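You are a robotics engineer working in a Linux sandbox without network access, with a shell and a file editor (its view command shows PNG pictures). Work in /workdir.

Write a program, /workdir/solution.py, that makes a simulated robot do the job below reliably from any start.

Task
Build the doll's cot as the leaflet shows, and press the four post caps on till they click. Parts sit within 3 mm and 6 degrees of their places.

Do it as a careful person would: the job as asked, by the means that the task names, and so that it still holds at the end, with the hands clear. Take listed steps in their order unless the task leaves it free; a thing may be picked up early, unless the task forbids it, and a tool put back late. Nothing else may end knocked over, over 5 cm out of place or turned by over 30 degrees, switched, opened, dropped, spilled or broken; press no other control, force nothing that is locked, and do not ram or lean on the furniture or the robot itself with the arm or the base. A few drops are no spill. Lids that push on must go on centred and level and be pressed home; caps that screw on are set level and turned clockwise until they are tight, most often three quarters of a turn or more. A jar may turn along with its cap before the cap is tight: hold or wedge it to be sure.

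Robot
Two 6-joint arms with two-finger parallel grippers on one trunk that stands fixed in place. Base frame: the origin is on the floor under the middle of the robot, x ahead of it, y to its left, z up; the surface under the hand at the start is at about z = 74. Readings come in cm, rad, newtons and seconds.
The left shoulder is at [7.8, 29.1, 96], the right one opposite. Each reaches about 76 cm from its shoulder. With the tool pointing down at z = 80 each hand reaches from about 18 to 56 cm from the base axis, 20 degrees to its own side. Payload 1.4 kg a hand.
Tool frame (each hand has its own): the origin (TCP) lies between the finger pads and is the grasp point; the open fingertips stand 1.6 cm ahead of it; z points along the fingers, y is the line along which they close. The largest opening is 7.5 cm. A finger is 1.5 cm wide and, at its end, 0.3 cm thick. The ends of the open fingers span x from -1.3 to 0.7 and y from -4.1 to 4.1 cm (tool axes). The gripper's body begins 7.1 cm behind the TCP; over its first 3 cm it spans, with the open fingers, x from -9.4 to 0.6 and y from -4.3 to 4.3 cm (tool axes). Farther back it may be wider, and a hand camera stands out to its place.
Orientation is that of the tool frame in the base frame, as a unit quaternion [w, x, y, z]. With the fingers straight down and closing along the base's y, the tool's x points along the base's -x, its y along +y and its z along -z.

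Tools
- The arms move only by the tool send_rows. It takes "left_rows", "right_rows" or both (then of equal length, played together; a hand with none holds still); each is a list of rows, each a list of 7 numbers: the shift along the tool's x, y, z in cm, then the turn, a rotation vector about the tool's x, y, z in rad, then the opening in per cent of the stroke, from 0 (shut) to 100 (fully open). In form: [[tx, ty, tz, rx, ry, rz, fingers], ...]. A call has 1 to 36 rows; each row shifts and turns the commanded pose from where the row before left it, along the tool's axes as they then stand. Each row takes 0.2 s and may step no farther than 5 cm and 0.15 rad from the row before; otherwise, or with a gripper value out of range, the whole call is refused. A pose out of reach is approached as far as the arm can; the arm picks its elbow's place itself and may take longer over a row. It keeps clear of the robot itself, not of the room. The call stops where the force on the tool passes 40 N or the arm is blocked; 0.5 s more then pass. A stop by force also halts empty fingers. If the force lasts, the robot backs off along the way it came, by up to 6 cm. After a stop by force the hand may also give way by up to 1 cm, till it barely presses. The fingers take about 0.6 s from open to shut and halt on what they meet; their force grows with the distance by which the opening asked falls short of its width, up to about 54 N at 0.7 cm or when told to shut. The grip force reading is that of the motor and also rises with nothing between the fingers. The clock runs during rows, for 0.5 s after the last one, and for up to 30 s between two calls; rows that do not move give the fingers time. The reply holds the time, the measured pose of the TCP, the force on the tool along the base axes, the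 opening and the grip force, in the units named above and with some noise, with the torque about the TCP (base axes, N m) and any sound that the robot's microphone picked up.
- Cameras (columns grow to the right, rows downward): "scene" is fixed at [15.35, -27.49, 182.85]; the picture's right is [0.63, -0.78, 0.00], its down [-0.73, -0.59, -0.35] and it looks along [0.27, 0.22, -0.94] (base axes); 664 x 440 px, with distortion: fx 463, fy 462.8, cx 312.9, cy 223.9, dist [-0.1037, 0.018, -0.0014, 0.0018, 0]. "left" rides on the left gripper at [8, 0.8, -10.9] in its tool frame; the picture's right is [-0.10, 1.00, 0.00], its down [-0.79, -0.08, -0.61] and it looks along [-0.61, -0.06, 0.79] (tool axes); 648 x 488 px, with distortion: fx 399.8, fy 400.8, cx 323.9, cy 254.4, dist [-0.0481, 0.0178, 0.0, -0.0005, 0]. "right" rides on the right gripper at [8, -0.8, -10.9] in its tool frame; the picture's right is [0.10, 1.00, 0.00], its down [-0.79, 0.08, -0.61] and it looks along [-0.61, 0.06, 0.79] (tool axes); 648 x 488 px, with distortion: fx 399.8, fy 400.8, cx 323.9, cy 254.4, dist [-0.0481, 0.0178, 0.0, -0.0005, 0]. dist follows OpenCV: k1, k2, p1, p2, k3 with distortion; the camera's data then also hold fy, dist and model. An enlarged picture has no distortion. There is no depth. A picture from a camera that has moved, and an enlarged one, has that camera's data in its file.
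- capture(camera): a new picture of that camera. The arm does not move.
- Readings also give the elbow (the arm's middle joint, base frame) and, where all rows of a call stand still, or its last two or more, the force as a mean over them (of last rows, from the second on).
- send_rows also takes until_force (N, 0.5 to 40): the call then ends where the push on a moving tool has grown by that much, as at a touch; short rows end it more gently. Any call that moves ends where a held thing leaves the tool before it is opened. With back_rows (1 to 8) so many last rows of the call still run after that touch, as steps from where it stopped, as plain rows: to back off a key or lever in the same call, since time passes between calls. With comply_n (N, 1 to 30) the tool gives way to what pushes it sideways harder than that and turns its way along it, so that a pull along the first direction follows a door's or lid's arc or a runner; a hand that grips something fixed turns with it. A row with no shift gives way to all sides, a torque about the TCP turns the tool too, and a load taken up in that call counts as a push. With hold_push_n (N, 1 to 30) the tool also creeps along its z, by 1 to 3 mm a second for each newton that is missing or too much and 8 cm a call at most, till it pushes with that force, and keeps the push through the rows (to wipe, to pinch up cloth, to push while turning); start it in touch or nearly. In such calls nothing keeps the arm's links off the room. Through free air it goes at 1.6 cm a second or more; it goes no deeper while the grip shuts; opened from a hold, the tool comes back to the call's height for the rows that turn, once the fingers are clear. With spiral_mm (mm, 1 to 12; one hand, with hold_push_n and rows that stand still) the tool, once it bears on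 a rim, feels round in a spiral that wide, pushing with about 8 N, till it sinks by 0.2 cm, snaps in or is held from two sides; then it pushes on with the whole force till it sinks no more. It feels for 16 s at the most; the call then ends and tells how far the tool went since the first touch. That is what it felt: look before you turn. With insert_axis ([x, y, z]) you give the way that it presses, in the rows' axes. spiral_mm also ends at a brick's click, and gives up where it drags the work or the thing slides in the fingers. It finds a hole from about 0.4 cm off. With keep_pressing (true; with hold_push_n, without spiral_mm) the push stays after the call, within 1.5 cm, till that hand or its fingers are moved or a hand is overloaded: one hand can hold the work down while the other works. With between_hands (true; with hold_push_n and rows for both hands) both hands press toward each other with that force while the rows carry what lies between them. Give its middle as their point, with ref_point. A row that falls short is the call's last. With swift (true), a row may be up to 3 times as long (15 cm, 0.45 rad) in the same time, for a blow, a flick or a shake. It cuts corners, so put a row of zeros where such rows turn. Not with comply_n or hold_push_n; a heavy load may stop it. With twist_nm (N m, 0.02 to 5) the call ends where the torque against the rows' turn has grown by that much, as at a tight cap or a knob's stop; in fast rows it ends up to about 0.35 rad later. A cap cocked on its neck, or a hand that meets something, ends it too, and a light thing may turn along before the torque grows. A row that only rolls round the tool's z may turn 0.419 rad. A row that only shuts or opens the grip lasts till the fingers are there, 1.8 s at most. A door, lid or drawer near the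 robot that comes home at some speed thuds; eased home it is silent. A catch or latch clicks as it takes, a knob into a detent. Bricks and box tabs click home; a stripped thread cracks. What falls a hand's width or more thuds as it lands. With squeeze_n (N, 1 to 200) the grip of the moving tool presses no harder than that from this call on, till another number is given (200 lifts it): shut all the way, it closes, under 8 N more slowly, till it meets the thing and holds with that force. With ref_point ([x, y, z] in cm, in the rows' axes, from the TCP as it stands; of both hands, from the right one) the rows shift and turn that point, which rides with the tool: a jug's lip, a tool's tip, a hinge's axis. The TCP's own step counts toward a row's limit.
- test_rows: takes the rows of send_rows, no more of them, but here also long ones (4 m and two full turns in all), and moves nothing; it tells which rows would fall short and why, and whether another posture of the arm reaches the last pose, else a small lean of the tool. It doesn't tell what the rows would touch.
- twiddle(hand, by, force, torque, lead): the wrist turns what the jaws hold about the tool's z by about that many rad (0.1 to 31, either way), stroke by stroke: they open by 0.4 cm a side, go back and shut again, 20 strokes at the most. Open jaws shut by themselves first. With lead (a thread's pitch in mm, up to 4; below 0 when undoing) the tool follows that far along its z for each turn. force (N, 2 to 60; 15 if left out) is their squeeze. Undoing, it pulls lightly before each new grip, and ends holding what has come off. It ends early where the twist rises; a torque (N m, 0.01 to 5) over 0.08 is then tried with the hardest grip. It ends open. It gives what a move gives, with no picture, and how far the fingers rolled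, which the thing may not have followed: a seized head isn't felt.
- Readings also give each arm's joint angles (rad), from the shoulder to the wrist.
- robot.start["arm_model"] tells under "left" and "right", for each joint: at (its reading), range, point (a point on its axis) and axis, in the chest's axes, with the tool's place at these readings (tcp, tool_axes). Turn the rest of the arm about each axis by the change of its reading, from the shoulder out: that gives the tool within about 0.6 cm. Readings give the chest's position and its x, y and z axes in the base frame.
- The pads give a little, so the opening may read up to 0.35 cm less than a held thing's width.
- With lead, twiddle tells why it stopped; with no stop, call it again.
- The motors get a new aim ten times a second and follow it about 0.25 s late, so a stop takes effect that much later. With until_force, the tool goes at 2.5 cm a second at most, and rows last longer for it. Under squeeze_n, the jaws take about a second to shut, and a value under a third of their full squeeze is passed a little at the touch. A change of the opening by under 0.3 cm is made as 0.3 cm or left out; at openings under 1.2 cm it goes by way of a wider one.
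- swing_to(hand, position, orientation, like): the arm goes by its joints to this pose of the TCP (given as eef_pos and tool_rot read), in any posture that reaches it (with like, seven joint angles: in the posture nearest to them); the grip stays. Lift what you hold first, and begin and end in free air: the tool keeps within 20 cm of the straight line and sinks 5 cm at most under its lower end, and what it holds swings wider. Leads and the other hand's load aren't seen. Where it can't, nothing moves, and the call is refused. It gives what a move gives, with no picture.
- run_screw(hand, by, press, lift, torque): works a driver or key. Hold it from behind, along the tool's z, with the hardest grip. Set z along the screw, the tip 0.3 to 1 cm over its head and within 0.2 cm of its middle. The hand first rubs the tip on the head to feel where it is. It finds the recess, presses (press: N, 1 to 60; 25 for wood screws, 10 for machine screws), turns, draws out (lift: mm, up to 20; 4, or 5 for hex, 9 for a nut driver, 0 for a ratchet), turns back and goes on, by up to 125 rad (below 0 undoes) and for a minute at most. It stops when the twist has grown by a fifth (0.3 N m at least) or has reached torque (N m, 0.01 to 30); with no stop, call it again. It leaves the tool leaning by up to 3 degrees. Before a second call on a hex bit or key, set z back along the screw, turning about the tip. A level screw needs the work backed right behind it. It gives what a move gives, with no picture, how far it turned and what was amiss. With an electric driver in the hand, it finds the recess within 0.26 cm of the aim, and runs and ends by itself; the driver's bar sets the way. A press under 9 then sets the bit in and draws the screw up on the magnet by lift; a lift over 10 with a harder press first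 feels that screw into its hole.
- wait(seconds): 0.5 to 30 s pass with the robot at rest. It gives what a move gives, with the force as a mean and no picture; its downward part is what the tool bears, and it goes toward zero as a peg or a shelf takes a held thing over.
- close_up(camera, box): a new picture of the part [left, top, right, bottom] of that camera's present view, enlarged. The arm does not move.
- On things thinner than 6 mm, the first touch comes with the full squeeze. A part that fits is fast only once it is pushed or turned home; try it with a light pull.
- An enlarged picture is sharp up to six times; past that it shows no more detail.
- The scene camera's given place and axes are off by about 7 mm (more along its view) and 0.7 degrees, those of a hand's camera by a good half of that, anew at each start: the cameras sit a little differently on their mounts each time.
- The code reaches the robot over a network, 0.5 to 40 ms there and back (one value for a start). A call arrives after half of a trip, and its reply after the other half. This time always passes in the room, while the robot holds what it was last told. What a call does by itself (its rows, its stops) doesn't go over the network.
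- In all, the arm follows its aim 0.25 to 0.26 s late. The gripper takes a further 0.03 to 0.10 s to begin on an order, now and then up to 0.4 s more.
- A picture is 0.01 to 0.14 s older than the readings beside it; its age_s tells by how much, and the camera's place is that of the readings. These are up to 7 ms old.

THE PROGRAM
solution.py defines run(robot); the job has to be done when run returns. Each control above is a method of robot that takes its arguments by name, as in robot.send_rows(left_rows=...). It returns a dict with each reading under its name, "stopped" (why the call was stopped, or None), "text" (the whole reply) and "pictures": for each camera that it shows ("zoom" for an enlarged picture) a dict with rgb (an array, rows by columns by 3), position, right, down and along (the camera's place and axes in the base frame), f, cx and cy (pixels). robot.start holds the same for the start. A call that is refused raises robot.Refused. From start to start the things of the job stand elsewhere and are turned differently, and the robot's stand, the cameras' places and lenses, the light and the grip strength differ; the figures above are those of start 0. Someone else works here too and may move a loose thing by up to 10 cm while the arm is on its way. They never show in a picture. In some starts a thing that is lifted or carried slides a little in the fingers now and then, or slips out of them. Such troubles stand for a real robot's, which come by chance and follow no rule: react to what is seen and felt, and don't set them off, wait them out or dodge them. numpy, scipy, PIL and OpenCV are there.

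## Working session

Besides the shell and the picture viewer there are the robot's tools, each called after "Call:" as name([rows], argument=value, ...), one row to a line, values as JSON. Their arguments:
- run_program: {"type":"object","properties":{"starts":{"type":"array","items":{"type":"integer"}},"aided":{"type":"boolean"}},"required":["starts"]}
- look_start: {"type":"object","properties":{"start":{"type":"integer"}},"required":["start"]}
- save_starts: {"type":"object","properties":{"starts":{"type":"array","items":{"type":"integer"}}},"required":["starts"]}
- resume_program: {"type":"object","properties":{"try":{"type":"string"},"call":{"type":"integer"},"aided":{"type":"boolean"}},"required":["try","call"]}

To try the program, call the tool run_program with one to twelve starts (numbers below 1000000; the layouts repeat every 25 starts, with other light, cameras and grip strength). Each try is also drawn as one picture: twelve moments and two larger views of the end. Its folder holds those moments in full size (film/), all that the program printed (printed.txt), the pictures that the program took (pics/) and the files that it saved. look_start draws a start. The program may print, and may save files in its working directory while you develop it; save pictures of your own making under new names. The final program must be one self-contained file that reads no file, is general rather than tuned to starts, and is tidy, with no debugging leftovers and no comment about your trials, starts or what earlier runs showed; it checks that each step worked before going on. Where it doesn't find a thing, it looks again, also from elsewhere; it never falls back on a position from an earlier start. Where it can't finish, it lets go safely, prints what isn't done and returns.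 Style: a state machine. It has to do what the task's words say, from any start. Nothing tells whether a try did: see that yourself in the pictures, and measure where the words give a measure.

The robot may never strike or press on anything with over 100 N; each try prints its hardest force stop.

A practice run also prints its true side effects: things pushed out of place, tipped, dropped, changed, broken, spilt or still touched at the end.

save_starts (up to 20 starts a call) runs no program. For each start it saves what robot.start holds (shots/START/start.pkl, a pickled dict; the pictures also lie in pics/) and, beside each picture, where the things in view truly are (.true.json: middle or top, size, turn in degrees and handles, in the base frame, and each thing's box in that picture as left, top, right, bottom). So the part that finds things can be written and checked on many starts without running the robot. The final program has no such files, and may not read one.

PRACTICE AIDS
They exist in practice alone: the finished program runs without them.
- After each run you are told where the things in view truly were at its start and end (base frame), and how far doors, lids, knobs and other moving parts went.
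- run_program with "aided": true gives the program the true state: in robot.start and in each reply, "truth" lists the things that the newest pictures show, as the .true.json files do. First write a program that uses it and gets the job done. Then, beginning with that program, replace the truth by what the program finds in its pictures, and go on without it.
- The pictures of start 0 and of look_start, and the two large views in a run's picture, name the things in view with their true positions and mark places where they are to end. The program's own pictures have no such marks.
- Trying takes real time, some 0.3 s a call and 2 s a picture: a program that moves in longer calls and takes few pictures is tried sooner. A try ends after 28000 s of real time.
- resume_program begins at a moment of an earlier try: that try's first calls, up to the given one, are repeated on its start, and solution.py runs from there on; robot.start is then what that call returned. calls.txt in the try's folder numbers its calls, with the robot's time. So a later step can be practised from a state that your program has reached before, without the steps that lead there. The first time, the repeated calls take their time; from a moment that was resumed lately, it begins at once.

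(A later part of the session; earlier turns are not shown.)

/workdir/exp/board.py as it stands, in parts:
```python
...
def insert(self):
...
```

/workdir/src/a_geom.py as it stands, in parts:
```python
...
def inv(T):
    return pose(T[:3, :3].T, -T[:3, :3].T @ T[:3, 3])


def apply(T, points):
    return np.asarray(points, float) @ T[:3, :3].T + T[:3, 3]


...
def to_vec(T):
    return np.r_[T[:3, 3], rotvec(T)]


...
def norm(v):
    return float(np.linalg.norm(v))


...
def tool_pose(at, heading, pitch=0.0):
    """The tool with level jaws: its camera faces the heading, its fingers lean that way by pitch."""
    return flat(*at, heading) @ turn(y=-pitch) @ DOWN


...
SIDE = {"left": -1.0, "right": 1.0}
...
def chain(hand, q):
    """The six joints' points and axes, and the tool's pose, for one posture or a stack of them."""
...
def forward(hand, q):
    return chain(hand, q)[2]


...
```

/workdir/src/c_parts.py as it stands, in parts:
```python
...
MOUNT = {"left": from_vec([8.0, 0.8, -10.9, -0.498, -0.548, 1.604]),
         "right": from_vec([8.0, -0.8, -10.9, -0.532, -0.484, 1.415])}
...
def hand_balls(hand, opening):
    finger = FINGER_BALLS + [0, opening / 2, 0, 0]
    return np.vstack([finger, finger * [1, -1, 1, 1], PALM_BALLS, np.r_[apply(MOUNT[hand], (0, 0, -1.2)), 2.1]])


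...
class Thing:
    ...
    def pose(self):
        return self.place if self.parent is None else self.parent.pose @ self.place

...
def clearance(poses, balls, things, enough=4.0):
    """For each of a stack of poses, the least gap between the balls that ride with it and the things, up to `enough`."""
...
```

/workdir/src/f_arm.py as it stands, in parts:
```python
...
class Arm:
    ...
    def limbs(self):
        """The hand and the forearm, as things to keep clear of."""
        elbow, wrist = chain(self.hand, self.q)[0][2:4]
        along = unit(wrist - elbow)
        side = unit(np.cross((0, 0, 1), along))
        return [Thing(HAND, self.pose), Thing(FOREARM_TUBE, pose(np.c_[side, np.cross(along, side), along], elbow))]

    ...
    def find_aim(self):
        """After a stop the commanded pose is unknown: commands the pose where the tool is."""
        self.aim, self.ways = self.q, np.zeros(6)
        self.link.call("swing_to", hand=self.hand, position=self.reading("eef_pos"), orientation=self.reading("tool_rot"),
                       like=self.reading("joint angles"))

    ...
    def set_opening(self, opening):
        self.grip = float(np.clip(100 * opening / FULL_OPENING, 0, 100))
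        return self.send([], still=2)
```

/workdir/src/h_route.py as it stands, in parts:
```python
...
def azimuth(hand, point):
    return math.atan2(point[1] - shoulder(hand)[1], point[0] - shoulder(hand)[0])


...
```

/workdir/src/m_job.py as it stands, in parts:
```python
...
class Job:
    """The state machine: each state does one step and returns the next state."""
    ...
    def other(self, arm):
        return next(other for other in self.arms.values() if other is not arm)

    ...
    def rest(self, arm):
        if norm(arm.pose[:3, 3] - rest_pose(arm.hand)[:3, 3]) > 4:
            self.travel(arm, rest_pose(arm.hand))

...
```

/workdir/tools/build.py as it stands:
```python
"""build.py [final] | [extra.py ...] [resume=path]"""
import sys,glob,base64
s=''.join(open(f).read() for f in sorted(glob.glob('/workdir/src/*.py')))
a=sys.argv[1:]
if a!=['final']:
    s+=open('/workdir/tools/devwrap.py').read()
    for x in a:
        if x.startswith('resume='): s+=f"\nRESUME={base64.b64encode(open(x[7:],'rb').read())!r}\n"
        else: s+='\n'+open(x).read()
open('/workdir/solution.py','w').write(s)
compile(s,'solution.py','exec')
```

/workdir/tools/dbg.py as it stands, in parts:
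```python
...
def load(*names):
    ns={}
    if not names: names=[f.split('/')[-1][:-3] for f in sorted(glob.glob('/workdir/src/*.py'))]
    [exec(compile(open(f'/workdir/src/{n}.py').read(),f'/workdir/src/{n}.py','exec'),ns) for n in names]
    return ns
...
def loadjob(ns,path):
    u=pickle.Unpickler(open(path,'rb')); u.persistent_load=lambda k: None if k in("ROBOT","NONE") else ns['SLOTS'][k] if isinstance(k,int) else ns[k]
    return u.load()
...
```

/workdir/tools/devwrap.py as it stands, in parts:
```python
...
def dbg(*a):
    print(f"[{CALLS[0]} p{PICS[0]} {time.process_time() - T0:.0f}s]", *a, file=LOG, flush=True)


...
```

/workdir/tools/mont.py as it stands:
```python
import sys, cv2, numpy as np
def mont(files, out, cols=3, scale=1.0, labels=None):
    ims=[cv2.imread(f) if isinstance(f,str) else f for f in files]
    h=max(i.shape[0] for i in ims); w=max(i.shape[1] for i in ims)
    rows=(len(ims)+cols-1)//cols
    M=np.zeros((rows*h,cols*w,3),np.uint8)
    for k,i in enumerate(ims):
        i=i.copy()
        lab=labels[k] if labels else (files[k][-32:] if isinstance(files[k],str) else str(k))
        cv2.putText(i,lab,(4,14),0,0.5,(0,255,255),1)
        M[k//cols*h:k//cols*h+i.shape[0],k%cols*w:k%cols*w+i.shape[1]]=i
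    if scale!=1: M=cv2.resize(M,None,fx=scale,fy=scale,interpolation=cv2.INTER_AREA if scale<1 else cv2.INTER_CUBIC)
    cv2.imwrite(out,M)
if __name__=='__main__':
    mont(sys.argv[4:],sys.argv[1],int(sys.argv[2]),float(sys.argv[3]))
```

Call:
run_program(starts=[6,22,15,5], aided=true)

```text
start 6: the program ran to its end; ended at 501 s after 484 calls; force stops 0; side effects: cot foot is still touched; picture: runs/022_start6/film.png
truly, at the start (base frame, cm): cot frame middle [42.1, -14.1, 82.0], turned 91.0 degrees; bed slat middle [44.9, -39.0, 74.5], turned -160.0 degrees; bed slat middle [59.3, -48.8, 74.5], turned -53.0 degrees; bed slat middle [43.6, -59.9, 74.5], turned -106.0 degrees; headboard middle [44.0, 11.2, 80.2], turned -102.0 degrees; footboard middle [42.4, 3.7, 78.7], turned -102.0 degrees; cot spindle middle [26.0, 20.0, 80.6], turned 174.0 degrees; cot spindle middle [25.5, 15.5, 80.6], turned 174.0 degrees; cot spindle middle [25.1, 11.1, 80.6], turned 174.0 degrees; cot spindle middle [24.6, 6.6, 80.6], turned 174.0 degrees; cot spindle middle [30.9, 19.5, 80.6], turned 174.0 degrees; cot spindle middle [30.5, 15.0, 80.6], turned 174.0 degrees; cot spindle middle [30.0, 10.6, 80.6], turned 174.0 degrees; cot spindle middle [29.6, 6.1, 80.6], turned 174.0 degrees; top rail middle [27.3, -42.2, 74.7], turned -95.0 degrees; top rail middle [32.2, -49.4, 74.7], turned -90.0 degrees
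truly, at the end (base frame, cm): cot frame middle [41.8, -14.1, 82.0], turned 90.0 degrees; bed slat middle [44.9, -39.0, 74.5], turned -160.0 degrees; bed slat middle [59.3, -48.8, 74.5], turned -53.0 degrees; bed slat middle [43.6, -59.9, 74.5], turned -106.0 degrees; headboard middle [44.0, 11.2, 80.2], turned -102.0 degrees; footboard middle [42.0, -25.8, 92.8], turned -91.0 degrees; cot spindle middle [26.0, 20.0, 80.6], turned 174.0 degrees; cot spindle middle [25.5, 15.5, 80.6], turned 174.0 degrees; cot spindle middle [25.1, 11.1, 80.6], turned 174.0 degrees; cot spindle middle [24.6, 6.6, 80.6], turned 174.0 degrees; cot spindle middle [30.9, 19.5, 80.6], turned 174.0 degrees; cot spindle middle [30.5, 15.0, 80.6], turned 174.0 degrees; cot spindle middle [30.0, 10.6, 80.6], turned 174.0 degrees; cot spindle middle [29.6, 6.1, 80.6], turned 174.0 degrees; top rail middle [27.3, -42.2, 74.7], turned -95.0 degrees; top rail middle [32.2, -49.4, 74.7], turned -90.0 degrees
[484] [102]

start 22: the program ran to its end; ended at 450 s after 426 calls; force stops 0; side effects: cot head is still touched; picture: runs/022_start22/film.png
truly, at the start (base frame, cm): cot frame middle [41.5, -24.5, 82.0], turned -90.0 degrees; bed slat middle [53.9, -41.3, 74.5], turned -7.0 degrees; bed slat middle [60.5, -59.3, 74.5], turned -140.0 degrees; headboard middle [50.8, 9.9, 80.2], turned -92.0 degrees; footboard middle [50.6, 2.3, 78.7], turned -92.0 degrees; cot spindle middle [34.7, 7.5, 80.6], turned 173.0 degrees; cot spindle middle [34.2, 3.0, 80.6], turned 173.0 degrees; cot spindle middle [33.6, -1.4, 80.6], turned 173.0 degrees; cot spindle middle [33.1, -5.9, 80.6], turned 173.0 degrees; cot spindle middle [39.6, 6.9, 80.6], turned 173.0 degrees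; cot spindle middle [39.1, 2.4, 80.6], turned 173.0 degrees; cot spindle middle [38.6, -2.0, 80.6], turned 173.0 degrees; cot spindle middle [38.0, -6.5, 80.6], turned 173.0 degrees; top rail middle [30.3, -57.3, 74.7], turned -89.0 degrees; top rail middle [39.1, -54.9, 74.7], turned 93.0 degrees; post cap middle [27.0, -18.6, 75.2], turned -71.0 degrees
truly, at the end (base frame, cm): cot frame middle [39.8, -23.9, 82.0], turned -85.0 degrees; bed slat middle [53.9, -41.3, 74.5], turned -7.0 degrees; bed slat middle [60.5, -59.3, 74.5], turned -140.0 degrees; headboard middle [37.5, -13.5, 93.6], turned -86.0 degrees; footboard middle [50.6, 2.3, 78.7], turned -92.0 degrees; cot spindle middle [34.7, 7.5, 80.6], turned 173.0 degrees; cot spindle middle [34.2, 3.0, 80.6], turned 173.0 degrees; cot spindle middle [33.6, -1.4, 80.6], turned 173.0 degrees; cot spindle middle [33.1, -5.9, 80.6], turned 173.0 degrees; cot spindle middle [39.6, 6.9, 80.6], turned 173.0 degrees; cot spindle middle [39.1, 2.4, 80.6], turned 173.0 degrees; cot spindle middle [38.6, -2.0, 80.6], turned 173.0 degrees; cot spindle middle [38.0, -6.5, 80.6], turned 173.0 degrees; top rail middle [30.3, -57.3, 74.7], turned -89.0 degrees; top rail middle [39.1, -54.9, 74.7], turned 93.0 degrees; post cap middle [27.0, -18.6, 75.2], turned -71.0 degrees
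[426] [98]

start 15: the program ran to its end; ended at 355 s after 288 calls; force stops 0; side effects: cot head is still touched; picture: runs/022_start15/film.png
truly, at the start (base frame, cm): cot frame middle [46.1, -3.0, 82.0], turned 8.0 degrees; bed slat middle [43.1, -29.5, 74.5], turned -83.0 degrees; bed slat middle [55.6, -35.8, 74.5], turned -109.0 degrees; bed slat middle [43.7, -41.5, 74.5], turned 14.0 degrees; headboard middle [56.3, 21.0, 80.2], turned -119.0 degrees; footboard middle [52.6, 14.3, 78.7], turned -119.0 degrees; cot spindle middle [33.1, 26.6, 80.6], turned 177.0 degrees; cot spindle middle [32.8, 22.1, 80.6], turned 177.0 degrees; cot spindle middle [32.6, 17.6, 80.6], turned 177.0 degrees; cot spindle middle [32.3, 13.1, 80.6], turned 177.0 degrees; cot spindle middle [38.1, 26.3, 80.6], turned 177.0 degrees; cot spindle middle [37.8, 21.8, 80.6], turned 177.0 degrees; cot spindle middle [37.6, 17.3, 80.6], turned 177.0 degrees; cot spindle middle [37.3, 12.8, 80.6], turned 177.0 degrees; top rail middle [34.0, -40.1, 74.7], turned -91.0 degrees; top rail middle [28.9, -42.5, 74.7], turned -91.0 degrees
truly, at the end (base frame, cm): cot frame middle [45.9, -1.6, 82.7], turned 13.0 degrees; bed slat middle [43.1, -29.5, 74.5], turned -83.0 degrees; bed slat middle [55.6, -35.8, 74.5], turned -109.0 degrees; bed slat middle [43.7, -41.5, 74.5], turned 14.0 degrees; headboard middle [57.9, 0.9, 90.4], turned -167.0 degrees; footboard middle [52.6, 14.3, 78.7], turned -119.0 degrees; cot spindle middle [33.1, 26.6, 80.6], turned 177.0 degrees; cot spindle middle [32.8, 22.1, 80.6], turned 177.0 degrees; cot spindle middle [32.6, 17.6, 80.6], turned 177.0 degrees; cot spindle middle [32.3, 13.1, 80.6], turned 177.0 degrees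; cot spindle middle [38.1, 26.3, 80.6], turned 177.0 degrees; cot spindle middle [37.8, 21.8, 80.6], turned 177.0 degrees; cot spindle middle [37.6, 17.3, 80.6], turned 177.0 degrees; cot spindle middle [37.3, 12.8, 80.6], turned 177.0 degrees; top rail middle [34.0, -40.1, 74.7], turned -91.0 degrees; top rail middle [28.9, -42.5, 74.7], turned -91.0 degrees
EXC state()
                                                         ~~~~~^^
  File "solution.py", line 1902, in insert
    self.sight_both()
    ~~~~~~~~~~~~~~~^^
  File "solution.py", line 1635, in sight_both
    raise Trouble("the frame is out of sight")
<run_path>.Trouble: the frame is out of sight

[288] [77]

start 5: the program ran to its end; ended at 441 s after 393 calls; force stops 0; side effects: cot foot is still touched; picture: runs/022_start5/film.png
truly, at the start (base frame, cm): cot frame middle [37.0, -24.7, 82.0], turned -102.0 degrees; bed slat middle [47.3, -46.3, 74.5], turned 63.0 degrees; bed slat middle [58.4, -42.3, 74.5], turned -162.0 degrees; bed slat middle [63.5, -59.7, 74.5], turned 18.0 degrees; headboard middle [50.1, 6.1, 80.2], turned -86.0 degrees; footboard middle [50.7, -1.5, 78.7], turned -86.0 degrees; cot spindle middle [34.6, 16.6, 80.6], turned 180.0 degrees; cot spindle middle [34.6, 12.1, 80.6], turned 180.0 degrees; cot spindle middle [34.6, 7.6, 80.6], turned 180.0 degrees; cot spindle middle [34.6, 3.1, 80.6], turned 180.0 degrees; cot spindle middle [39.6, 16.6, 80.6], turned 180.0 degrees; cot spindle middle [39.6, 12.1, 80.6], turned 180.0 degrees; cot spindle middle [39.6, 7.6, 80.6], turned 180.0 degrees; cot spindle middle [39.6, 3.1, 80.6], turned 180.0 degrees; top rail middle [29.7, -56.5, 74.7], turned -96.0 degrees; top rail middle [41.0, -65.4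, 74.7], turned 71.0 degrees
truly, at the end (base frame, cm): cot frame middle [37.0, -24.6, 82.0], turned -102.0 degrees; bed slat middle [47.3, -46.3, 74.5], turned 63.0 degrees; bed slat middle [58.4, -42.3, 74.5], turned -162.0 degrees; bed slat middle [63.5, -59.7, 74.5], turned 18.0 degrees; headboard middle [50.1, 5.9, 80.2], turned -85.0 degrees; footboard middle [39.1, -12.4, 91.9], turned -103.0 degrees; cot spindle middle [34.6, 16.6, 80.6], turned 180.0 degrees; cot spindle middle [34.6, 12.1, 80.6], turned 180.0 degrees; cot spindle middle [34.6, 7.6, 80.6], turned 180.0 degrees; cot spindle middle [34.6, 3.1, 80.6], turned 180.0 degrees; cot spindle middle [39.6, 16.6, 80.6], turned 180.0 degrees; cot spindle middle [39.6, 12.1, 80.6], turned 180.0 degrees; cot spindle middle [39.6, 7.6, 80.6], turned 180.0 degrees; cot spindle middle [39.6, 3.1, 80.6], turned 180.0 degrees; top rail middle [29.7, -56.5, 74.7], turned -96.0 degrees; top rail middle [41.0, -65.4, 74.7], turned 71.0 degrees
EXC self.aim + abs(way) * step + 0.8 * way * slack], still=1)
           ~~~~~~~~~^^^^^^^^^^^^^^^^^^^^^^^^^^^^^^^^^^^^^^^^^^^^^^^^^^^^^^^^^^^
  File "solution.py", line 904, in send
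    raise Trouble(f"the {self.hand} arm {reply['stopped'] or 'fell short'}")
<run_path>.Trouble: the right arm fell short

[393] [100]
```

```bash
cd /workdir; cat > /tmp/b1.py <<'E'
import sys,re,numpy as np
for d in sys.argv[1:]:
    print(d); line=''
    for l in open(d+'/log.txt'):
        t=l.split('] ',1)[-1].strip(); n=[float(x) for x in re.findall(r'-?\d+\.?\d*(?:e-?\d+)?',t[2:])]
        if t.startswith('== take') or t.startswith('TEXT'): print(t[:200])
        if t.startswith('TRIAL'): line=f"{l.split()[1]:4s} e={n[0]:5.2f},{n[1]:5.2f},{n[2]:4.1f} i{n[3]:2.0f} err={n[10]:5.2f},{n[11]:5.2f},{n[12]:5.2f}"
        if t.startswith('R0'): line+=f" |0 {n[0]:5.2f} {n[1]+5.75:5.2f} {n[2]:5.2f}"
        if t.startswith('R1'): line+=f" |{n[6]:.0f} {n[0]:5.2f} {n[1]+5.75:5.2f} {n[2]:5.2f} {n[5]:5.2f}"
        if t.startswith('R2'): print(line+f" |V x {n[0]:5.2f} {n[3]:5.2f} y {n[1]+5.75:5.2f} z {n[2]:5.2f} {n[5]:5.2f}", 'IN' if max(n[2],n[5])<-.3 else 'A' if n[2]<-.3 else 'B' if n[5]<-.3 else '-')
E
python3 /tmp/b1.py runs/022_start*; grep SELF runs/022_start22/log.txt | cut -c14-230 | head -8
```

```text
runs/022_start15
== take left headboard [56. 21.] to [11.9 -0.   5. ] pitch 1.20 at [0.  0.  9.9] cost 3.2
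p28  e= 0.00, 0.00, 0.0 i 1 err= 0.09,-0.05,-0.07 |0 -0.48  0.11 -0.31 |9  0.23  0.27 -0.69  0.19 |0 -0.05  0.07 -1.25 -0.30 |0  0.18 -0.25 -2.78 -2.20 |V x -0.06 -0.10 y  0.05 z -2.60 -2.09 IN
p34  e= 0.00, 0.00, 0.2 i 1 err= 0.09, 0.07,-0.11 |0 -0.62  0.33 -0.26 |8 -0.46  0.71 -0.39  0.56 |0 -0.88  0.58 -0.85  0.20 |0 -0.71  0.70 -1.09 -0.06 |V x -0.79 -0.78 y  0.56 z -0.97  0.03 A
p44  e= 0.00, 0.00,-0.2 i 1 err= 0.09, 0.02,-0.09 |0 -0.57 -0.07 -0.25 |9 -0.23  0.25 -0.30  0.66 |0 -0.63  0.21 -0.37  0.77 |0 -0.50  0.42 -0.50  0.55 |V x -0.61 -0.59 y -0.05 z -0.17  0.53 -
p54  e= 0.00, 0.25, 0.0 i 1 err= 0.02,-0.10,-0.04 |0 -0.54  0.28 -0.26 |9 -0.20  0.42 -0.26  0.65 |0 -0.66  0.35 -0.36  0.76 |0 -0.46  0.57 -0.48  0.55 |V x -0.51 -0.31 y  0.20 z -0.23  0.47 -
p64  e= 0.00,-0.25, 0.0 i 1 err= 0.07,-0.03,-0.07 |0 -0.62  0.28 -0.26 |10  0.25  0.34 -0.79  0.07 |0 -0.08  0.08 -0.91 -0.02 |0  0.27  0.05 -2.47 -1.83 |V x  0.04 -0.21 y  0.03 z -2.25 -1.85 IN
p74  e= 0.25, 0.25, 0.0 i 1 err= 0.03, 0.05,-0.04 |0  0.05  0.07 -0.77 |1  0.04  0.11 -1.04 -0.42 |0 -0.19 -0.07 -1.39 -0.76 |0  0.14 -0.40 -3.33 -3.02 |V x -0.00 -0.06 y -0.02 z -3.24 -2.98 IN
runs/022_start22
== take left headboard [50. 10.] to [11.9 -0.   5. ] pitch 1.05 at [0.  0.  9.9] cost 2.0
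p28  e= 0.00, 0.00, 0.0 i 1 err= 0.20,-0.02,-0.09 |0 -0.66  0.13 -0.25 |6 -0.15 -0.12 -1.32 -0.88 |0 -0.13 -0.24 -1.09 -0.58 |0 -0.37 -0.53 -2.72 -2.50 |V x -0.41 -0.29 y  0.02 z -2.81 -2.50 IN
p36  e= 0.00, 0.00, 0.2 i 1 err= 0.30,-0.08,-0.20 |0 -0.69  0.32 -0.47 |9 -0.42  0.20 -0.47  0.17 |0 -0.45  0.36 -0.80  0.18 |0 -0.69  0.45 -1.13 -0.27 |V x -0.79 -0.99 y  0.57 z -1.01 -0.17 A
p42  e= 0.00, 0.00,-0.2 i 1 err= 0.45, 0.18,-0.22 |0 -0.60 -0.11 -0.34 |10 -0.09 -0.37 -0.44 -0.07 |0 -0.17 -0.32 -1.24 -0.67 |0 -0.56 -0.84 -2.73 -2.60 |V x -0.54 -0.37 y -0.03 z -2.81 -2.55 IN
p50  e= 0.00, 0.25, 0.0 i 1 err= 0.23, 0.07,-0.23 |0 -0.49  0.10 -0.43 |3 -0.31 -0.10 -0.69 -0.09 |0 -0.38 -0.15 -1.35 -0.63 |0 -0.57 -0.50 -2.53 -2.13 |V x -0.60 -0.27 y  0.08 z -2.57 -2.10 IN
p58  e= 0.00,-0.25, 0.0 i 1 err= 0.23,-0.13,-0.18 |0 -0.73 -0.08 -0.39 |6 -0.27 -0.08 -0.61 -0.09 |0 -0.39 -0.00 -0.90 -0.16 |0 -0.52  0.15 -1.10 -0.33 |V x -0.55 -0.95 y  0.11 z -1.06 -0.24 A
p66  e= 0.25, 0.25, 0.0 i 1 err= 0.27, 0.10,-0.28 |0 -0.54 -0.01 -1.00 |1 -0.48 -0.07 -1.53 -0.99 |0 -0.29 -0.24 -1.78 -1.13 |0 -0.56 -0.68 -3.46 -3.14 |V x -0.58 -0.34 y  0.12 z -3.58 -3.10 IN
p72  e=-0.25,-0.25, 0.0 i 1 err= 0.27,-0.01,-0.27 |0 -0.61 -0.18 -0.35 |8  0.72 -0.25 -0.23  0.30 |0  0.97 -0.27 -0.52  0.37 |0  0.87 -1.40 -3.27 -3.15 |V x  0.91  1.06 y -1.76 z -3.23 -3.43 IN
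p80  e= 0.25, 0.00, 0.0 i 1 err= 0.29,-0.01,-0.21 |0 -0.43 -0.23 -0.52 |1 -0.32 -0.21 -0.85 -0.27 |0 -0.25 -0.20 -1.07 -0.25 |0 -0.44 -0.04 -1.28 -0.40 |V x -0.52 -0.97 y  0.15 z -1.23 -0.24 A
p88  e=-0.25, 0.00, 0.0 i 1 err= 0.31,-0.08,-0.26 |0 -0.79  0.20 -0.47 |8 -0.34  0.16 -0.93 -0.37 |0 -0.33 -0.16 -1.08 -0.42 |0 -0.62 -0.37 -2.80 -2.42 |V x -0.61 -0.35 y  0.06 z -2.81 -2.40 IN
p94  e= 0.00, 0.00, 0.0 i 1 err= 0.27, 0.01,-0.21 |0 -0.58  0.01 -0.40 |8  0.67  0.04 -0.21  0.33 |0  0.96 -0.17 -0.46  0.29 |0  0.89 -0.96 -1.96 -1.73 |V x  0.91  1.10 y -1.31 z -1.71 -1.76 IN
TEXT ['right hand would fall short: row 1 (row 1: the arm would meet the other arm; short by 5.5 cm and 0.244 rad; no clear posture reaches the last pose from here; it does with the tool turned by [0.
TEXT ['right hand would fall short: row 1 (row 1: the arm would meet the other arm; short by 7.4 cm and 0.262 rad; no clear posture reaches the last pose from here; it does with the tool turned by [0.
TEXT ['right hand would fall short: row 1 (row 1: the arm would meet the other arm; short by 5.4 cm and 0.244 rad; no clear posture reaches the last pose from here)']
TEXT ['right hand would fall short: row 1 (row 1: the arm would meet the other arm; short by 5.1 cm and 0.209 rad; no clear posture reaches the last pose from here; it does with the tool turned by [0.
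TEXT ['right hand would fall short: row 1 (row 1: the arm would meet the other arm; short by 7.9 cm and 0.384 rad; no clear posture reaches the last pose from here)']
TEXT ['right hand would fall short: row 1 (row 1: the arm would meet the other arm; short by 4.7 cm and 0.209 rad; no clear posture reaches the last pose from here; it does with the tool turned by [0.
TEXT ['right hand would fall short: row 1 (row 1: the arm would meet the other arm; short by 8.6 cm and 0.454 rad; no clear posture reaches the last pose from here)']
TEXT ['right hand would fall short: row 1 (row 1: the arm would meet the other arm; short by 2.9 cm and 0.157 rad; no clear posture reaches the last pose from here; it does with the tool turned by [0.
TEXT ['right hand would fall short: row 1 (row 1: the arm would meet the other arm; short by 14.5 cm and 0.611 rad; no clear posture reaches the last pose from here)']
TEXT ['right hand would fall short: row 1 (row 1: the arm would meet the other arm; short by 14.5 cm and 0.593 rad; no clear posture reaches the last pose from here; it does with the tool turned by [0
TEXT ['right hand would fall short: row 1 (row 1: the arm would meet the other arm; short by 13.8 cm and 0.611 rad; no clear posture reaches the last pose from here)']
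TEXT ['right hand would fall short: row 1 (row 1: the arm would meet the other arm; short by 12.9 cm and 0.559 rad; no clear posture reaches the last pose from here; it does with the tool turned by [-
TEXT ['right hand would fall short: row 1 (row 1: the arm would meet the other arm; short by 15.3 cm and 0.698 rad; no clear posture reaches the last pose from here)']
TEXT ['right hand would fall short: row 1 (row 1: the arm would meet the other arm; short by 12.1 cm and 0.559 rad; no clear posture reaches the last pose from here; it does with the tool turned by [-
TEXT ['right hand would fall short: row 1 (row 1: the arm would meet the other arm; short by 15.8 cm and 0.785 rad; no clear posture reaches the last pose from here)']
TEXT ['right hand would fall short: row 1 (row 1: the arm would meet the other arm; short by 10.5 cm and 0.506 rad; no clear posture reaches the last pose from here; it does with the tool turned by [0
TEXT ['right hand would fall short: row 1 (row 1: the arm would meet the other arm; short by 20.6 cm and 0.908 rad; no clear posture reaches the last pose from here; it does with the tool turned by [0
TEXT ['right hand would fall short: row 1 (row 1: the arm would meet the other arm; short by 19.5 cm and 0.873 rad; no clear posture reaches the last pose from here; it does with the tool turned by [0
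TEXT ['right hand would fall short: row 1 (row 1: the arm would meet the other arm; short by 21.2 cm and 0.96 rad; no clear posture reaches the last pose from here)']
TEXT ['right hand would fall short: row 1 (row 1: the arm would meet the other arm; short by 19.1 cm and 0.873 rad; another posture of the arm reaches the last pose)']
TEXT ['right hand would fall short: row 1 (row 1: the arm would meet the other arm; short by 22.1 cm and 1.047 rad; no clear posture reaches the last pose from here; it does with the tool turned by [0
TEXT ['right hand would fall short: row 1 (row 1: the arm would meet the other arm; short by 18.0 cm and 0.855 rad; another posture of the arm reaches the last pose)']
TEXT ['right hand would fall short: row 1 (row 1: the arm would meet the other arm; short by 21.8 cm and 1.1 rad; no clear posture reaches the last pose from here; it does with the tool turned by [-0.
TEXT ['right hand would fall short: row 1 (row 1: the arm would meet the other arm; short by 16.4 cm and 0.803 rad; another posture of the arm reaches the last pose)']
runs/022_start5
== take right footboard [51. -2.] to [11.9  0.   5. ] pitch 0.60 at [0. 0. 7.] cost 1.3
p34  e= 0.00, 0.00, 0.0 i 1 err=-0.09,-0.11,-0.08 |0 -0.47 -0.17 -0.19 |9 -0.26  0.06 -0.22  0.46 |0 -0.65 -0.11 -0.24  0.60 |0 -0.57  0.10 -0.32  0.43 |V x -0.69 -0.83 y  0.04 z -0.18  0.48 -
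p42  e= 0.00, 0.00, 0.2 i 1 err=-0.08,-0.15,-0.04 |0 -0.58  0.33 -0.16 |10 -0.01  0.60 -0.32  0.47 |0 -0.27  0.43 -0.33  0.58 |0 -0.36  0.71 -0.96 -0.07 |V x -0.39 -0.45 y  0.68 z -0.97 -0.12 A
p50  e= 0.00, 0.00,-0.2 i 1 err=-0.14,-0.07,-0.03 |0 -0.53 -0.15 -0.20 |9 -0.22  0.07 -0.24  0.49 |0 -0.52 -0.04 -0.27  0.60 |0 -0.46  0.21 -0.43  0.41 |V x -0.51 -0.61 y  0.02 z -0.27  0.29 -
p60  e= 0.00, 0.25, 0.0 i 1 err=-0.07,-0.11,-0.07 |0 -0.46 -0.06 -0.21 |9 -0.14  0.14 -0.22  0.53 |0 -0.44  0.04 -0.28  0.64 |0 -0.36  0.25 -0.42  0.49 |V x -0.48 -0.41 y  0.11 z -0.23  0.49 -
p68  e= 0.00,-0.25, 0.0 i 1 err=-0.17,-0.12,-0.14 |0 -0.40 -0.10 -0.25 |9 -0.08  0.16 -0.27  0.46 |0 -0.27 -0.00 -0.30  0.59 |0 -0.17  0.24 -0.47  0.43 |V x -0.17 -0.54 y  0.08 z -0.30  0.30 A
p78  e= 0.25, 0.25, 0.0 i 1 err=-0.13,-0.20,-0.07 |0 -0.19 -0.01 -0.22 |9  0.05  0.14 -0.30  0.38 |0 -0.15  0.01 -0.33  0.54 |0 -0.04  0.20 -0.47  0.36 |V x -0.02 -0.15 y  0.10 z -0.33  0.27 A
p86  e=-0.25,-0.25, 0.0 i 1 err=-0.03,-0.12,-0.09 |0 -0.70  0.02 -0.26 |9 -0.41  0.22 -0.28  0.50 |0 -0.62  0.10 -0.32  0.65 |0 -0.59  0.45 -0.54  0.46 |V x -0.73 -1.04 y  0.18 z -0.29  0.34 -
p94  e= 0.25, 0.00, 0.0 i 1 err= 0.03,-0.15,-0.05 |0 -0.16 -0.05 -0.20 |9  0.08  0.16 -0.27  0.51 |0 -0.11  0.02 -0.27  0.69 |0 -0.02  0.34 -0.52  0.53 |V x  0.02 -0.39 y  0.12 z -0.33  0.33 A
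TEXT ['right hand out of reach, approached as far as the arm can: row 1 (row 1: the arm would meet the other arm; short by 0.5 cm and 0.0 rad)']
runs/022_start6
== take right footboard [42.  4.] to [-11.9   0.    5. ] pitch 0.30 at [ 0.  -1.9  6.7] cost 1.7
p28  e= 0.00, 0.00, 0.0 i-1 err=-0.04,-0.07,-0.04 |0  0.56 -0.02 -0.07 |12 -0.43 -0.04 -0.11  0.62 |0 -0.22  0.02 -0.78  0.07 |0 -0.01 -0.17 -1.59 -1.02 |V x  0.13  0.11 y  0.18 z -1.60 -0.92 IN
p34  e= 0.00, 0.00, 0.2 i-1 err=-0.10,-0.11,-0.07 |0  0.49  0.38 -0.31 |3  0.24  0.47 -0.55  0.14 |0  0.19  0.50 -0.85 -0.08 |0  0.33  0.51 -0.88 -0.13 |V x  0.46  0.76 y  0.63 z -0.78  0.08 A
p42  e= 0.00, 0.00,-0.2 i-1 err=-0.12,-0.14,-0.04 |0  0.53 -0.11 -0.20 |9 -0.16 -0.01 -0.55  0.06 |0 -0.09 -0.03 -0.98 -0.29 |0  0.13 -0.12 -1.69 -1.25 |V x  0.18  0.16 y  0.11 z -1.66 -1.18 IN
p48  e= 0.00, 0.25, 0.0 i-1 err=-0.04, 0.08,-0.09 |0  0.48  0.07 -0.15 |10  0.02  0.09 -0.21  0.50 |0 -0.00 -0.00 -0.85 -0.17 |0  0.15 -0.01 -0.86 -0.20 |V x  0.23  0.45 y  0.15 z -0.82 -0.04 A
p56  e= 0.00,-0.25, 0.0 i-1 err=-0.04, 0.07,-0.10 |0  0.61  0.14 -0.15 |11 -0.16  0.04 -0.31  0.36 |0 -0.04 -0.00 -0.82 -0.11 |0  0.18 -0.01 -1.63 -1.12 |V x  0.27  0.11 y  0.16 z -1.59 -0.98 IN
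p66  e= 0.25, 0.25, 0.0 i-1 err=-0.09, 0.11,-0.09 |0  0.78  0.08 -0.15 |12 -0.19 -0.00 -0.32  0.35 |0 -0.06 -0.00 -0.85 -0.18 |0  0.12 -0.06 -1.62 -1.15 |V x  0.24  0.21 y  0.14 z -1.59 -1.07 IN
p74  e=-0.25,-0.25, 0.0 i-1 err=-0.09, 0.02,-0.04 |0  0.28  0.07 -0.51 |9 -0.11  0.06 -0.54  0.16 |0  0.01  0.07 -1.11 -0.39 |0  0.12  0.08 -1.88 -1.30 |V x  0.25  0.21 y  0.13 z -1.85 -1.26 IN
p82  e= 0.25, 0.00, 0.0 i-1 err=-0.07,-0.02,-0.07 |0  0.81  0.08 -0.20 |12 -0.13 -0.01 -0.33  0.31 |0 -0.01  0.03 -0.76 -0.10 |0  0.25  0.05 -1.56 -1.08 |V x  0.31  0.11 y  0.09 z -1.53 -0.99 IN
p90  e=-0.25, 0.00, 0.0 i-1 err=-0.08, 0.06,-0.09 |0  0.25  0.04 -0.45 |9 -0.08  0.02 -0.56  0.09 |0 -0.00  0.04 -0.84 -0.14 |0  0.18  0.08 -0.84 -0.18 |V x  0.24  0.49 y  0.18 z -0.78 -0.02 A
p98  e= 0.00, 0.00, 0.0 i-1 err=-0.07, 0.05,-0.12 |0  0.55  0.07 -0.20 |11 -0.12 -0.02 -0.34  0.28 |0 -0.03  0.05 -0.81 -0.19 |0  0.13 -0.11 -1.68 -1.27 |V x  0.27  0.22 y  0.12 z -1.65 -1.20 IN
TEXT ["left hand would fall short: row 1 (row 1: the arm would meet the robot's body; short by 16.4 cm and 0.768 rad; no clear posture reaches the last pose from here; it does with the tool turned by 
TEXT ["left hand would fall short: row 1 (row 1: the arm would meet the robot's body; short by 15.2 cm and 0.716 rad; another posture of the arm reaches the last pose)"]
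TEXT ["left hand would fall short: row 1 (row 1: the arm would meet the robot's body; short by 13.6 cm and 0.663 rad; another posture of the arm reaches the last pose)"]
TEXT ["left hand would fall short: row 1 (row 1: the arm would meet the robot's body; short by 10.0 cm and 0.524 rad; another posture of the arm reaches the last pose)"]
 SELF right -1.2 -0.3 2.0 [ 15. -54. 100.] every row is in reach
 SELF right -1.2 -0.3 2.5 [ 14. -50.  88.] every row is in reach
 SELF right -1.2 -0.45 2.0 [ 15. -53. 104.] every row is in reach
 SELF right -1.2 -0.45 2.5 [ 14. -51.  91.] every row is in reach
 SELF right -1.2 -0.6 2.0 [ 14. -52. 107.] every row is in reach
 SELF right -1.2 -0.6 2.5 [ 14. -52.  94.] every row is in reach
 SELF right -1.2 -0.8 2.0 [ 13. -49. 111.] every row is in reach
 SELF right -1.2 -0.8 2.5 [ 14. -52.  98.] every row is in reach
```

```bash
cd /workdir && grep SELF runs/022_start6/log.txt | grep -v "every row" | cut -c14-150; cat > /tmp/s1.py <<'E'
import sys; sys.path.insert(0,'/workdir/tools')
from dbg import *
ns=load(); globals().update(ns)
job,_,_=loadjob(ns,'/workdir/runs/022_start5/state_end.pk')
for h,a in job.arms.items(): print(h,a.q,a.pose[:3,3],a.opening,'\n', chain(h,a.q)[0][2:5], (a.pose@MOUNT[h])[:3,3])
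for h,a in job.arms.items():
    o=job.other(a); B=hand_balls(h,a.opening)
    g=np.array([[clearance(a.pose,b[None],[t],20)[0] for t in o.limbs()] for b in B]); print(h,g.min(0),B[g.argmin(0)])
L,R=job.arms['left'],job.arms['right']
a,b=hand_balls('left',L.opening),hand_balls('right',R.opening)
d=np.linalg.norm(apply(forward('left',L.q),a[:,:3])[:,None]-apply(forward('right',R.q),b[:,:3]),axis=2)-a[:,3:]-b[:,3]
i,j=np.unravel_index(d.argmin(),d.shape); print(d.min(),a[i],b[j])
E
python3 /tmp/s1.py; ls runs/022_start5/film | head -20
```

```text
] SELF left 1.2 -0.3 2.5 [14. 10. 88.] left hand would fall short: row 1 (row 1: the arm would meet the robot's body; short by 16.4 cm an
] SELF left 1.2 -0.45 2.5 [14.  9. 91.] left hand would fall short: row 1 (row 1: the arm would meet the robot's body; short by 15.2 cm a
] SELF left 1.2 -0.6 2.5 [14.  8. 94.] left hand would fall short: row 1 (row 1: the arm would meet the robot's body; short by 13.6 cm an
] SELF left 1.2 -0.8 2.5 [14.  8. 98.] left hand would fall short: row 1 (row 1: the arm would meet the robot's body; short by 10.0 cm an
left [ 0.694  0.177  1.475  0.982  1.302 -0.423] [ 34.724   1.526 103.434] 7.49 
 [[ 11.119  25.744 121.986]
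 [ 30.272   9.819 125.961]
 [ 33.036   7.521 119.493]] [ 31.07   13.83  107.761]
right [0.688 0.004 2.093 0.427 2.191 0.779] [ 39.193 -12.763  94.714] 0.49 
 [[  7.617 -28.67  122.4  ]
 [ 26.31  -13.292 115.303]
 [ 29.623 -10.567 109.274]] [ 25.939 -10.355  96.126]
left [2.787 5.136] [[-8.129 -5.147 -6.849  0.964]
 [-8.129 -5.147 -6.849  0.964]]
right [ 2.767 12.894] [[ -4.4   0.  -23.    4.5]
 [ -4.4   0.  -23.    4.5]]
3.6630215116845832 [-8.129 -5.147 -6.849  0.964] [ -4.4   0.  -18.    4.5]
00_0s.png
01_24s.png
02_66s.png
03_91s.png
04_119s.png
05_150s.png
06_176s.png
07_219s.png
08_260s.png
09_305s.png
10_377s.png
11_441s.png
```

View /workdir/runs/022_start5/film.png

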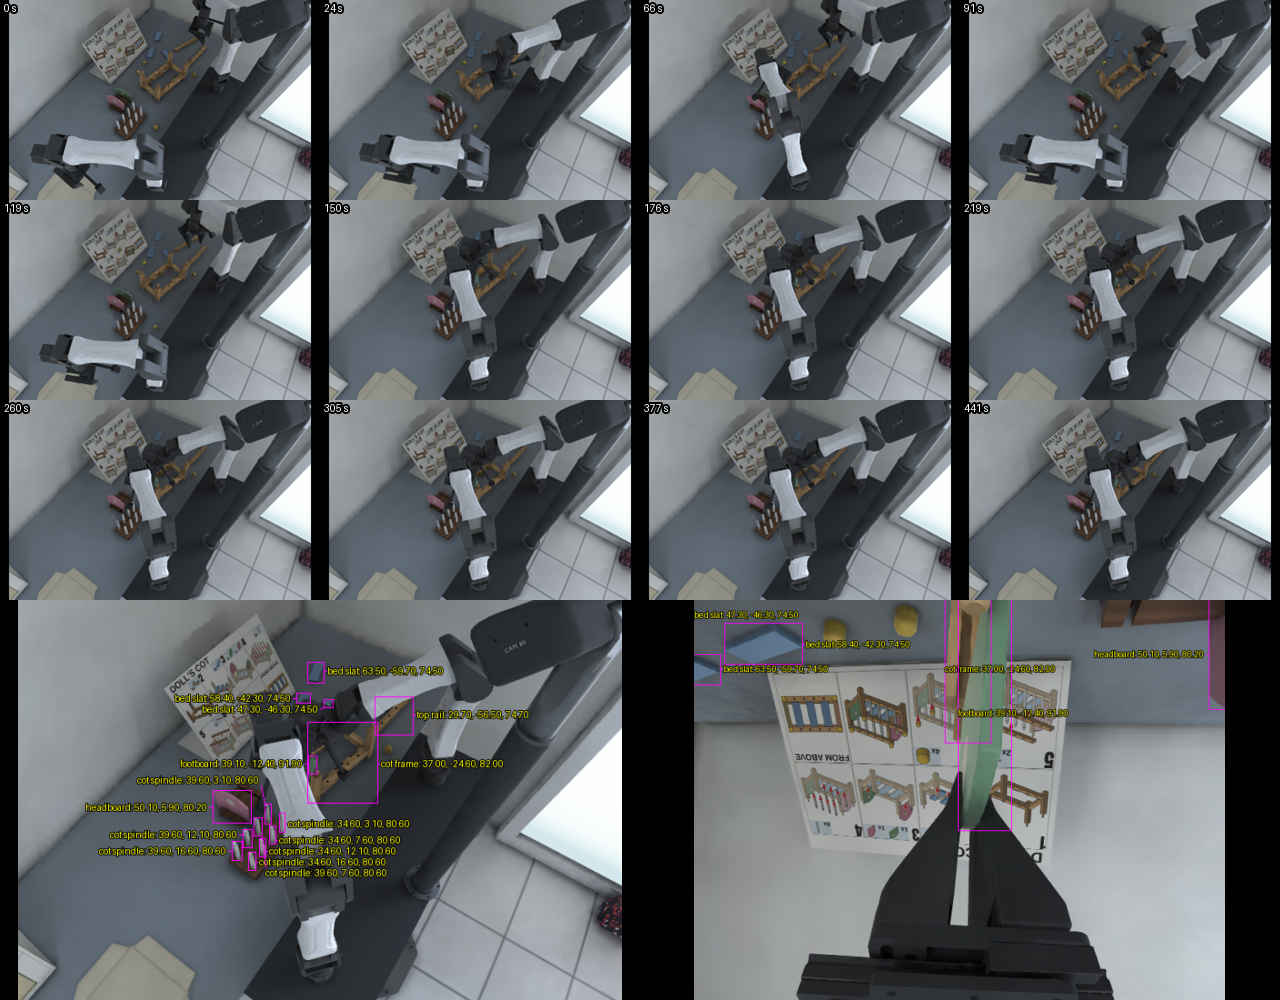

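```bash
cd /workdir && grep SELF runs/022_start22/log.txt | grep  "body" | cut -c14-150; cat > exp/selfmap.py <<'E'
import re
def survey(self):
    for arm in self.arms.values():
        arm.find_aim(); self.rest(arm); arm.set_opening(0.6 if arm.hand == "left" else 2.4)
    R = self.link.robot
    def rows(arm, poses):
        last, out = forward(arm.hand, arm.aim), []
        for T in poses:
            out.append([*map(float, to_vec(inv(last) @ T)), arm.grip]); last = T
        return out
    def short(t):
        return "ok" if "every row" in t else re.findall(r"row \d+: [^;]*; short by [\d.]+ cm", t)
    L, A = self.arms["left"], self.arms["right"]
    for x in (30, 38):
      for p1, p2 in ((.45,.45),(.6,.6),(.7,.7),(.8,.8),(.9,.9),(1.05,1.05),(1.2,1.2),(1.2,.3),(1.2,.6),(1.05,.45)):
        l = [tool_pose((x, d, 96), -math.pi / 2, p1) for d in (16, 4, 4)]
        r = [tool_pose((x, -d, 96), math.pi / 2, p2) for d in (16, 16, -4)]
        t = R.test_rows(left_rows=rows(L, l), right_rows=rows(A, r))["text"]
        dbg("MEET", x, p1, p2, short(t))
    for az in (-1.0, -0.7, -0.5, -0.3, -0.1, 0.1, 0.4, 0.8):
        for hand in ("right", "left"):
            arm = self.arms[hand]
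            qs = [np.array([az, q2, 2.1, 1.0 - q2 - 0.3, math.pi / 2, 0]) for q2 in (0, -0.1, -0.2, -0.3, -0.4, -0.5, -0.6, -0.7, -0.8)]
            t = R.test_rows(**{hand + "_rows": rows(arm, [forward(hand, q) for q in qs])})["text"]
            dbg("ELBOW", hand, az, short(t)[:2])
    for hand in ("right", "left"):
        arm = self.arms[hand]
        for y in (-25, -15, -5, 5):
            for z in (78, 90, 100, 110):
                for pitch in (0, 0.6):
                    y1 = y * SIDE[hand]
                    ps = [tool_pose((x, y1, z), azimuth(hand, (22, y1)), pitch) for x in (34, 10)]
                    t = R.test_rows(**{hand + "_rows": rows(arm, ps)})["text"]
                    dbg("TRUNK", hand, y1, z, pitch, short(t)[:1])
    return None
Job.survey = survey
E
python3 tools/build.py exp/selfmap.py
```

```text
(no output)
```

Call:
run_program(starts=[5], aided=true)

```text
start 5: the program ran to its end; ended at 7 s after 105 calls; force stops 0; side effects: none; picture: runs/023_start5/film.png
truly, at the start (base frame, cm): cot frame middle [37.0, -24.7, 82.0], turned -102.0 degrees; bed slat middle [47.3, -46.3, 74.5], turned 63.0 degrees; bed slat middle [58.4, -42.3, 74.5], turned -162.0 degrees; bed slat middle [63.5, -59.7, 74.5], turned 18.0 degrees; headboard middle [50.1, 6.1, 80.2], turned -86.0 degrees; footboard middle [50.7, -1.5, 78.7], turned -86.0 degrees; cot spindle middle [34.6, 16.6, 80.6], turned 180.0 degrees; cot spindle middle [34.6, 12.1, 80.6], turned 180.0 degrees; cot spindle middle [34.6, 7.6, 80.6], turned 180.0 degrees; cot spindle middle [34.6, 3.1, 80.6], turned 180.0 degrees; cot spindle middle [39.6, 16.6, 80.6], turned 180.0 degrees; cot spindle middle [39.6, 12.1, 80.6], turned 180.0 degrees; cot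 spindle middle [39.6, 7.6, 80.6], turned 180.0 degrees; cot spindle middle [39.6, 3.1, 80.6], turned 180.0 degrees; top rail middle [29.7, -56.5, 74.7], turned -96.0 degrees; top rail middle [41.0, -65.4, 74.7], turned 71.0 degrees
truly, at the end (base frame, cm): cot frame middle [37.0, -24.7, 82.0], turned -102.0 degrees; bed slat middle [47.3, -46.3, 74.5], turned 63.0 degrees; bed slat middle [58.4, -42.3, 74.5], turned -162.0 degrees; bed slat middle [63.5, -59.7, 74.5], turned 18.0 degrees; headboard middle [50.1, 6.1, 80.2], turned -86.0 degrees; footboard middle [50.7, -1.5, 78.7], turned -86.0 degrees; cot spindle middle [34.6, 16.6, 80.6], turned 180.0 degrees; cot spindle middle [34.6, 12.1, 80.6], turned 180.0 degrees; cot spindle middle [34.6, 7.6, 80.6], turned 180.0 degrees; cot spindle middle [34.6, 3.1, 80.6], turned 180.0 degrees; cot spindle middle [39.6, 16.6, 80.6], turned 180.0 degrees; cot spindle middle [39.6, 12.1, 80.6], turned 180.0 degrees; cot spindle middle [39.6, 7.6, 80.6], turned 180.0 degrees; cot spindle middle [39.6, 3.1, 80.6], turned 180.0 degrees; top rail middle [29.7, -56.5, 74.7], turned -96.0 degrees; top rail middle [41.0, -65.4, 74.7], turned 71.0 degrees
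```

```bash
cd /workdir && grep "MEET\|ELBOW" runs/023_start5/log.txt | sed 's/.*s\] //; s/the arm would meet //g' | cut -c1-130; grep TRUNK runs/023_start5/log.txt | sed 's/.*s\] TRUNK //; s/row 2: the arm would meet //g; s/short by//' | cut -c1-70 | paste - - | head -32
```

```text
MEET 30 0.45 0.45 ['row 3: the other arm; short by 9.9 cm']
MEET 30 0.6 0.6 ['row 3: the other arm; short by 4.9 cm']
MEET 30 0.7 0.7 ['row 3: the other arm; short by 1.3 cm']
MEET 30 0.8 0.8 ok
MEET 30 0.9 0.9 ok
MEET 30 1.05 1.05 ok
MEET 30 1.2 1.2 ok
MEET 30 1.2 0.3 ok
MEET 30 1.2 0.6 ok
MEET 30 1.05 0.45 ok
MEET 38 0.45 0.45 ['row 3: the other arm; short by 8.8 cm']
MEET 38 0.6 0.6 ['row 3: the other arm; short by 3.6 cm']
MEET 38 0.7 0.7 ok
MEET 38 0.8 0.8 ok
MEET 38 0.9 0.9 ok
MEET 38 1.05 1.05 ok
MEET 38 1.2 1.2 ok
MEET 38 1.2 0.3 ok
MEET 38 1.2 0.6 ok
MEET 38 1.05 0.45 ok
ELBOW right -1.0 ok
ELBOW left -1.0 ok
ELBOW right -0.7 ok
ELBOW left -0.7 ok
ELBOW right -0.5 ok
ELBOW left -0.5 ok
ELBOW right -0.3 ok
ELBOW left -0.3 ok
ELBOW right -0.1 ok
ELBOW left -0.1 ok
ELBOW right 0.1 ok
ELBOW left 0.1 ok
ELBOW right 0.4 ok
ELBOW left 0.4 ok
ELBOW right 0.8 ok
ELBOW left 0.8 ok
right -25.0 78 0 ["the robot's body;  9.5 cm"]	right -25.0 78 0.6 ["the robot's body;  21.2 cm"]
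right -25.0 90 0 ["the robot's body;  10.7 cm"]	right -25.0 90 0.6 ["the robot's body;  17.6 cm"]
right -25.0 100 0 ['row 2: joint 4 at its end (1 is at the shoulder); 	right -25.0 100 0.6 ['row 2: joint 4 at its end (1 is at the shoulder)
right -25.0 110 0 ['row 1: joint 4 at its end (1 is at the shoulder); 	right -25.0 110 0.6 ['row 2: joint 4 at its end (1 is at the shoulder)
right -15.0 78 0 ["the robot's body;  9.4 cm"]	right -15.0 78 0.6 ["the robot's body;  17.5 cm"]
right -15.0 90 0 o	right -15.0 90 0.6 ["the robot's body;  12.4 cm"]
right -15.0 100 0 o	right -15.0 100 0.6 o
right -15.0 110 0 ['row 1: joint 4 at its end (1 is at the shoulder); 	right -15.0 110 0.6 o
right -5.0 78 0 ["the robot's body;  9.9 cm"]	right -5.0 78 0.6 ["the robot's body;  14.7 cm"]
right -5.0 90 0 o	right -5.0 90 0.6 o
right -5.0 100 0 ['row 1: joint 4 at its end (1 is at the shoulder);  	right -5.0 100 0.6 o
right -5.0 110 0 ['row 1: joint 4 at its end (1 is at the shoulder);  	right -5.0 110 0.6 o
right 5.0 78 0 ["the robot's body;  10.2 cm"]	right 5.0 78 0.6 ["the robot's body;  13.1 cm"]
right 5.0 90 0 o	right 5.0 90 0.6 o
right 5.0 100 0 ['row 1: joint 4 at its end (1 is at the shoulder);  1	right 5.0 100 0.6 o
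right 5.0 110 0 ['row 1: joint 4 at its end (1 is at the shoulder);  2	right 5.0 110 0.6 o
left 25.0 78 0 ["the robot's body;  9.4 cm"]	left 25.0 78 0.6 ["the robot's body;  21.2 cm"]
left 25.0 90 0 ["the robot's body;  10.5 cm"]	left 25.0 90 0.6 ["the robot's body;  17.3 cm"]
left 25.0 100 0 ['row 2: joint 4 at its end (1 is at the shoulder);  3	left 25.0 100 0.6 ['row 2: joint 4 at its end (1 is at the shoulder); 
left 25.0 110 0 ['row 1: joint 4 at its end (1 is at the shoulder);  1	left 25.0 110 0.6 ['row 2: joint 4 at its end (1 is at the shoulder); 
left 15.0 78 0 ["the robot's body;  9.1 cm"]	left 15.0 78 0.6 ["the robot's body;  17.6 cm"]
left 15.0 90 0 o	left 15.0 90 0.6 ["the robot's body;  12.4 cm"]
left 15.0 100 0 o	left 15.0 100 0.6 o
left 15.0 110 0 ['row 1: joint 4 at its end (1 is at the shoulder);  2	left 15.0 110 0.6 o
left 5.0 78 0 ["the robot's body;  9.6 cm"]	left 5.0 78 0.6 ["the robot's body;  14.7 cm"]
left 5.0 90 0 o	left 5.0 90 0.6 o
left 5.0 100 0 ['row 1: joint 4 at its end (1 is at the shoulder);  2.	left 5.0 100 0.6 o
left 5.0 110 0 ['row 1: joint 4 at its end (1 is at the shoulder);  32	left 5.0 110 0.6 o
left -5.0 78 0 ["the robot's body;  9.9 cm"]	left -5.0 78 0.6 ["the robot's body;  13.1 cm"]
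left -5.0 90 0 o	left -5.0 90 0.6 o
left -5.0 100 0 ['row 1: joint 4 at its end (1 is at the shoulder);  1	left -5.0 100 0.6 o
left -5.0 110 0 ['row 1: joint 4 at its end (1 is at the shoulder);  3	left -5.0 110 0.6 o
```

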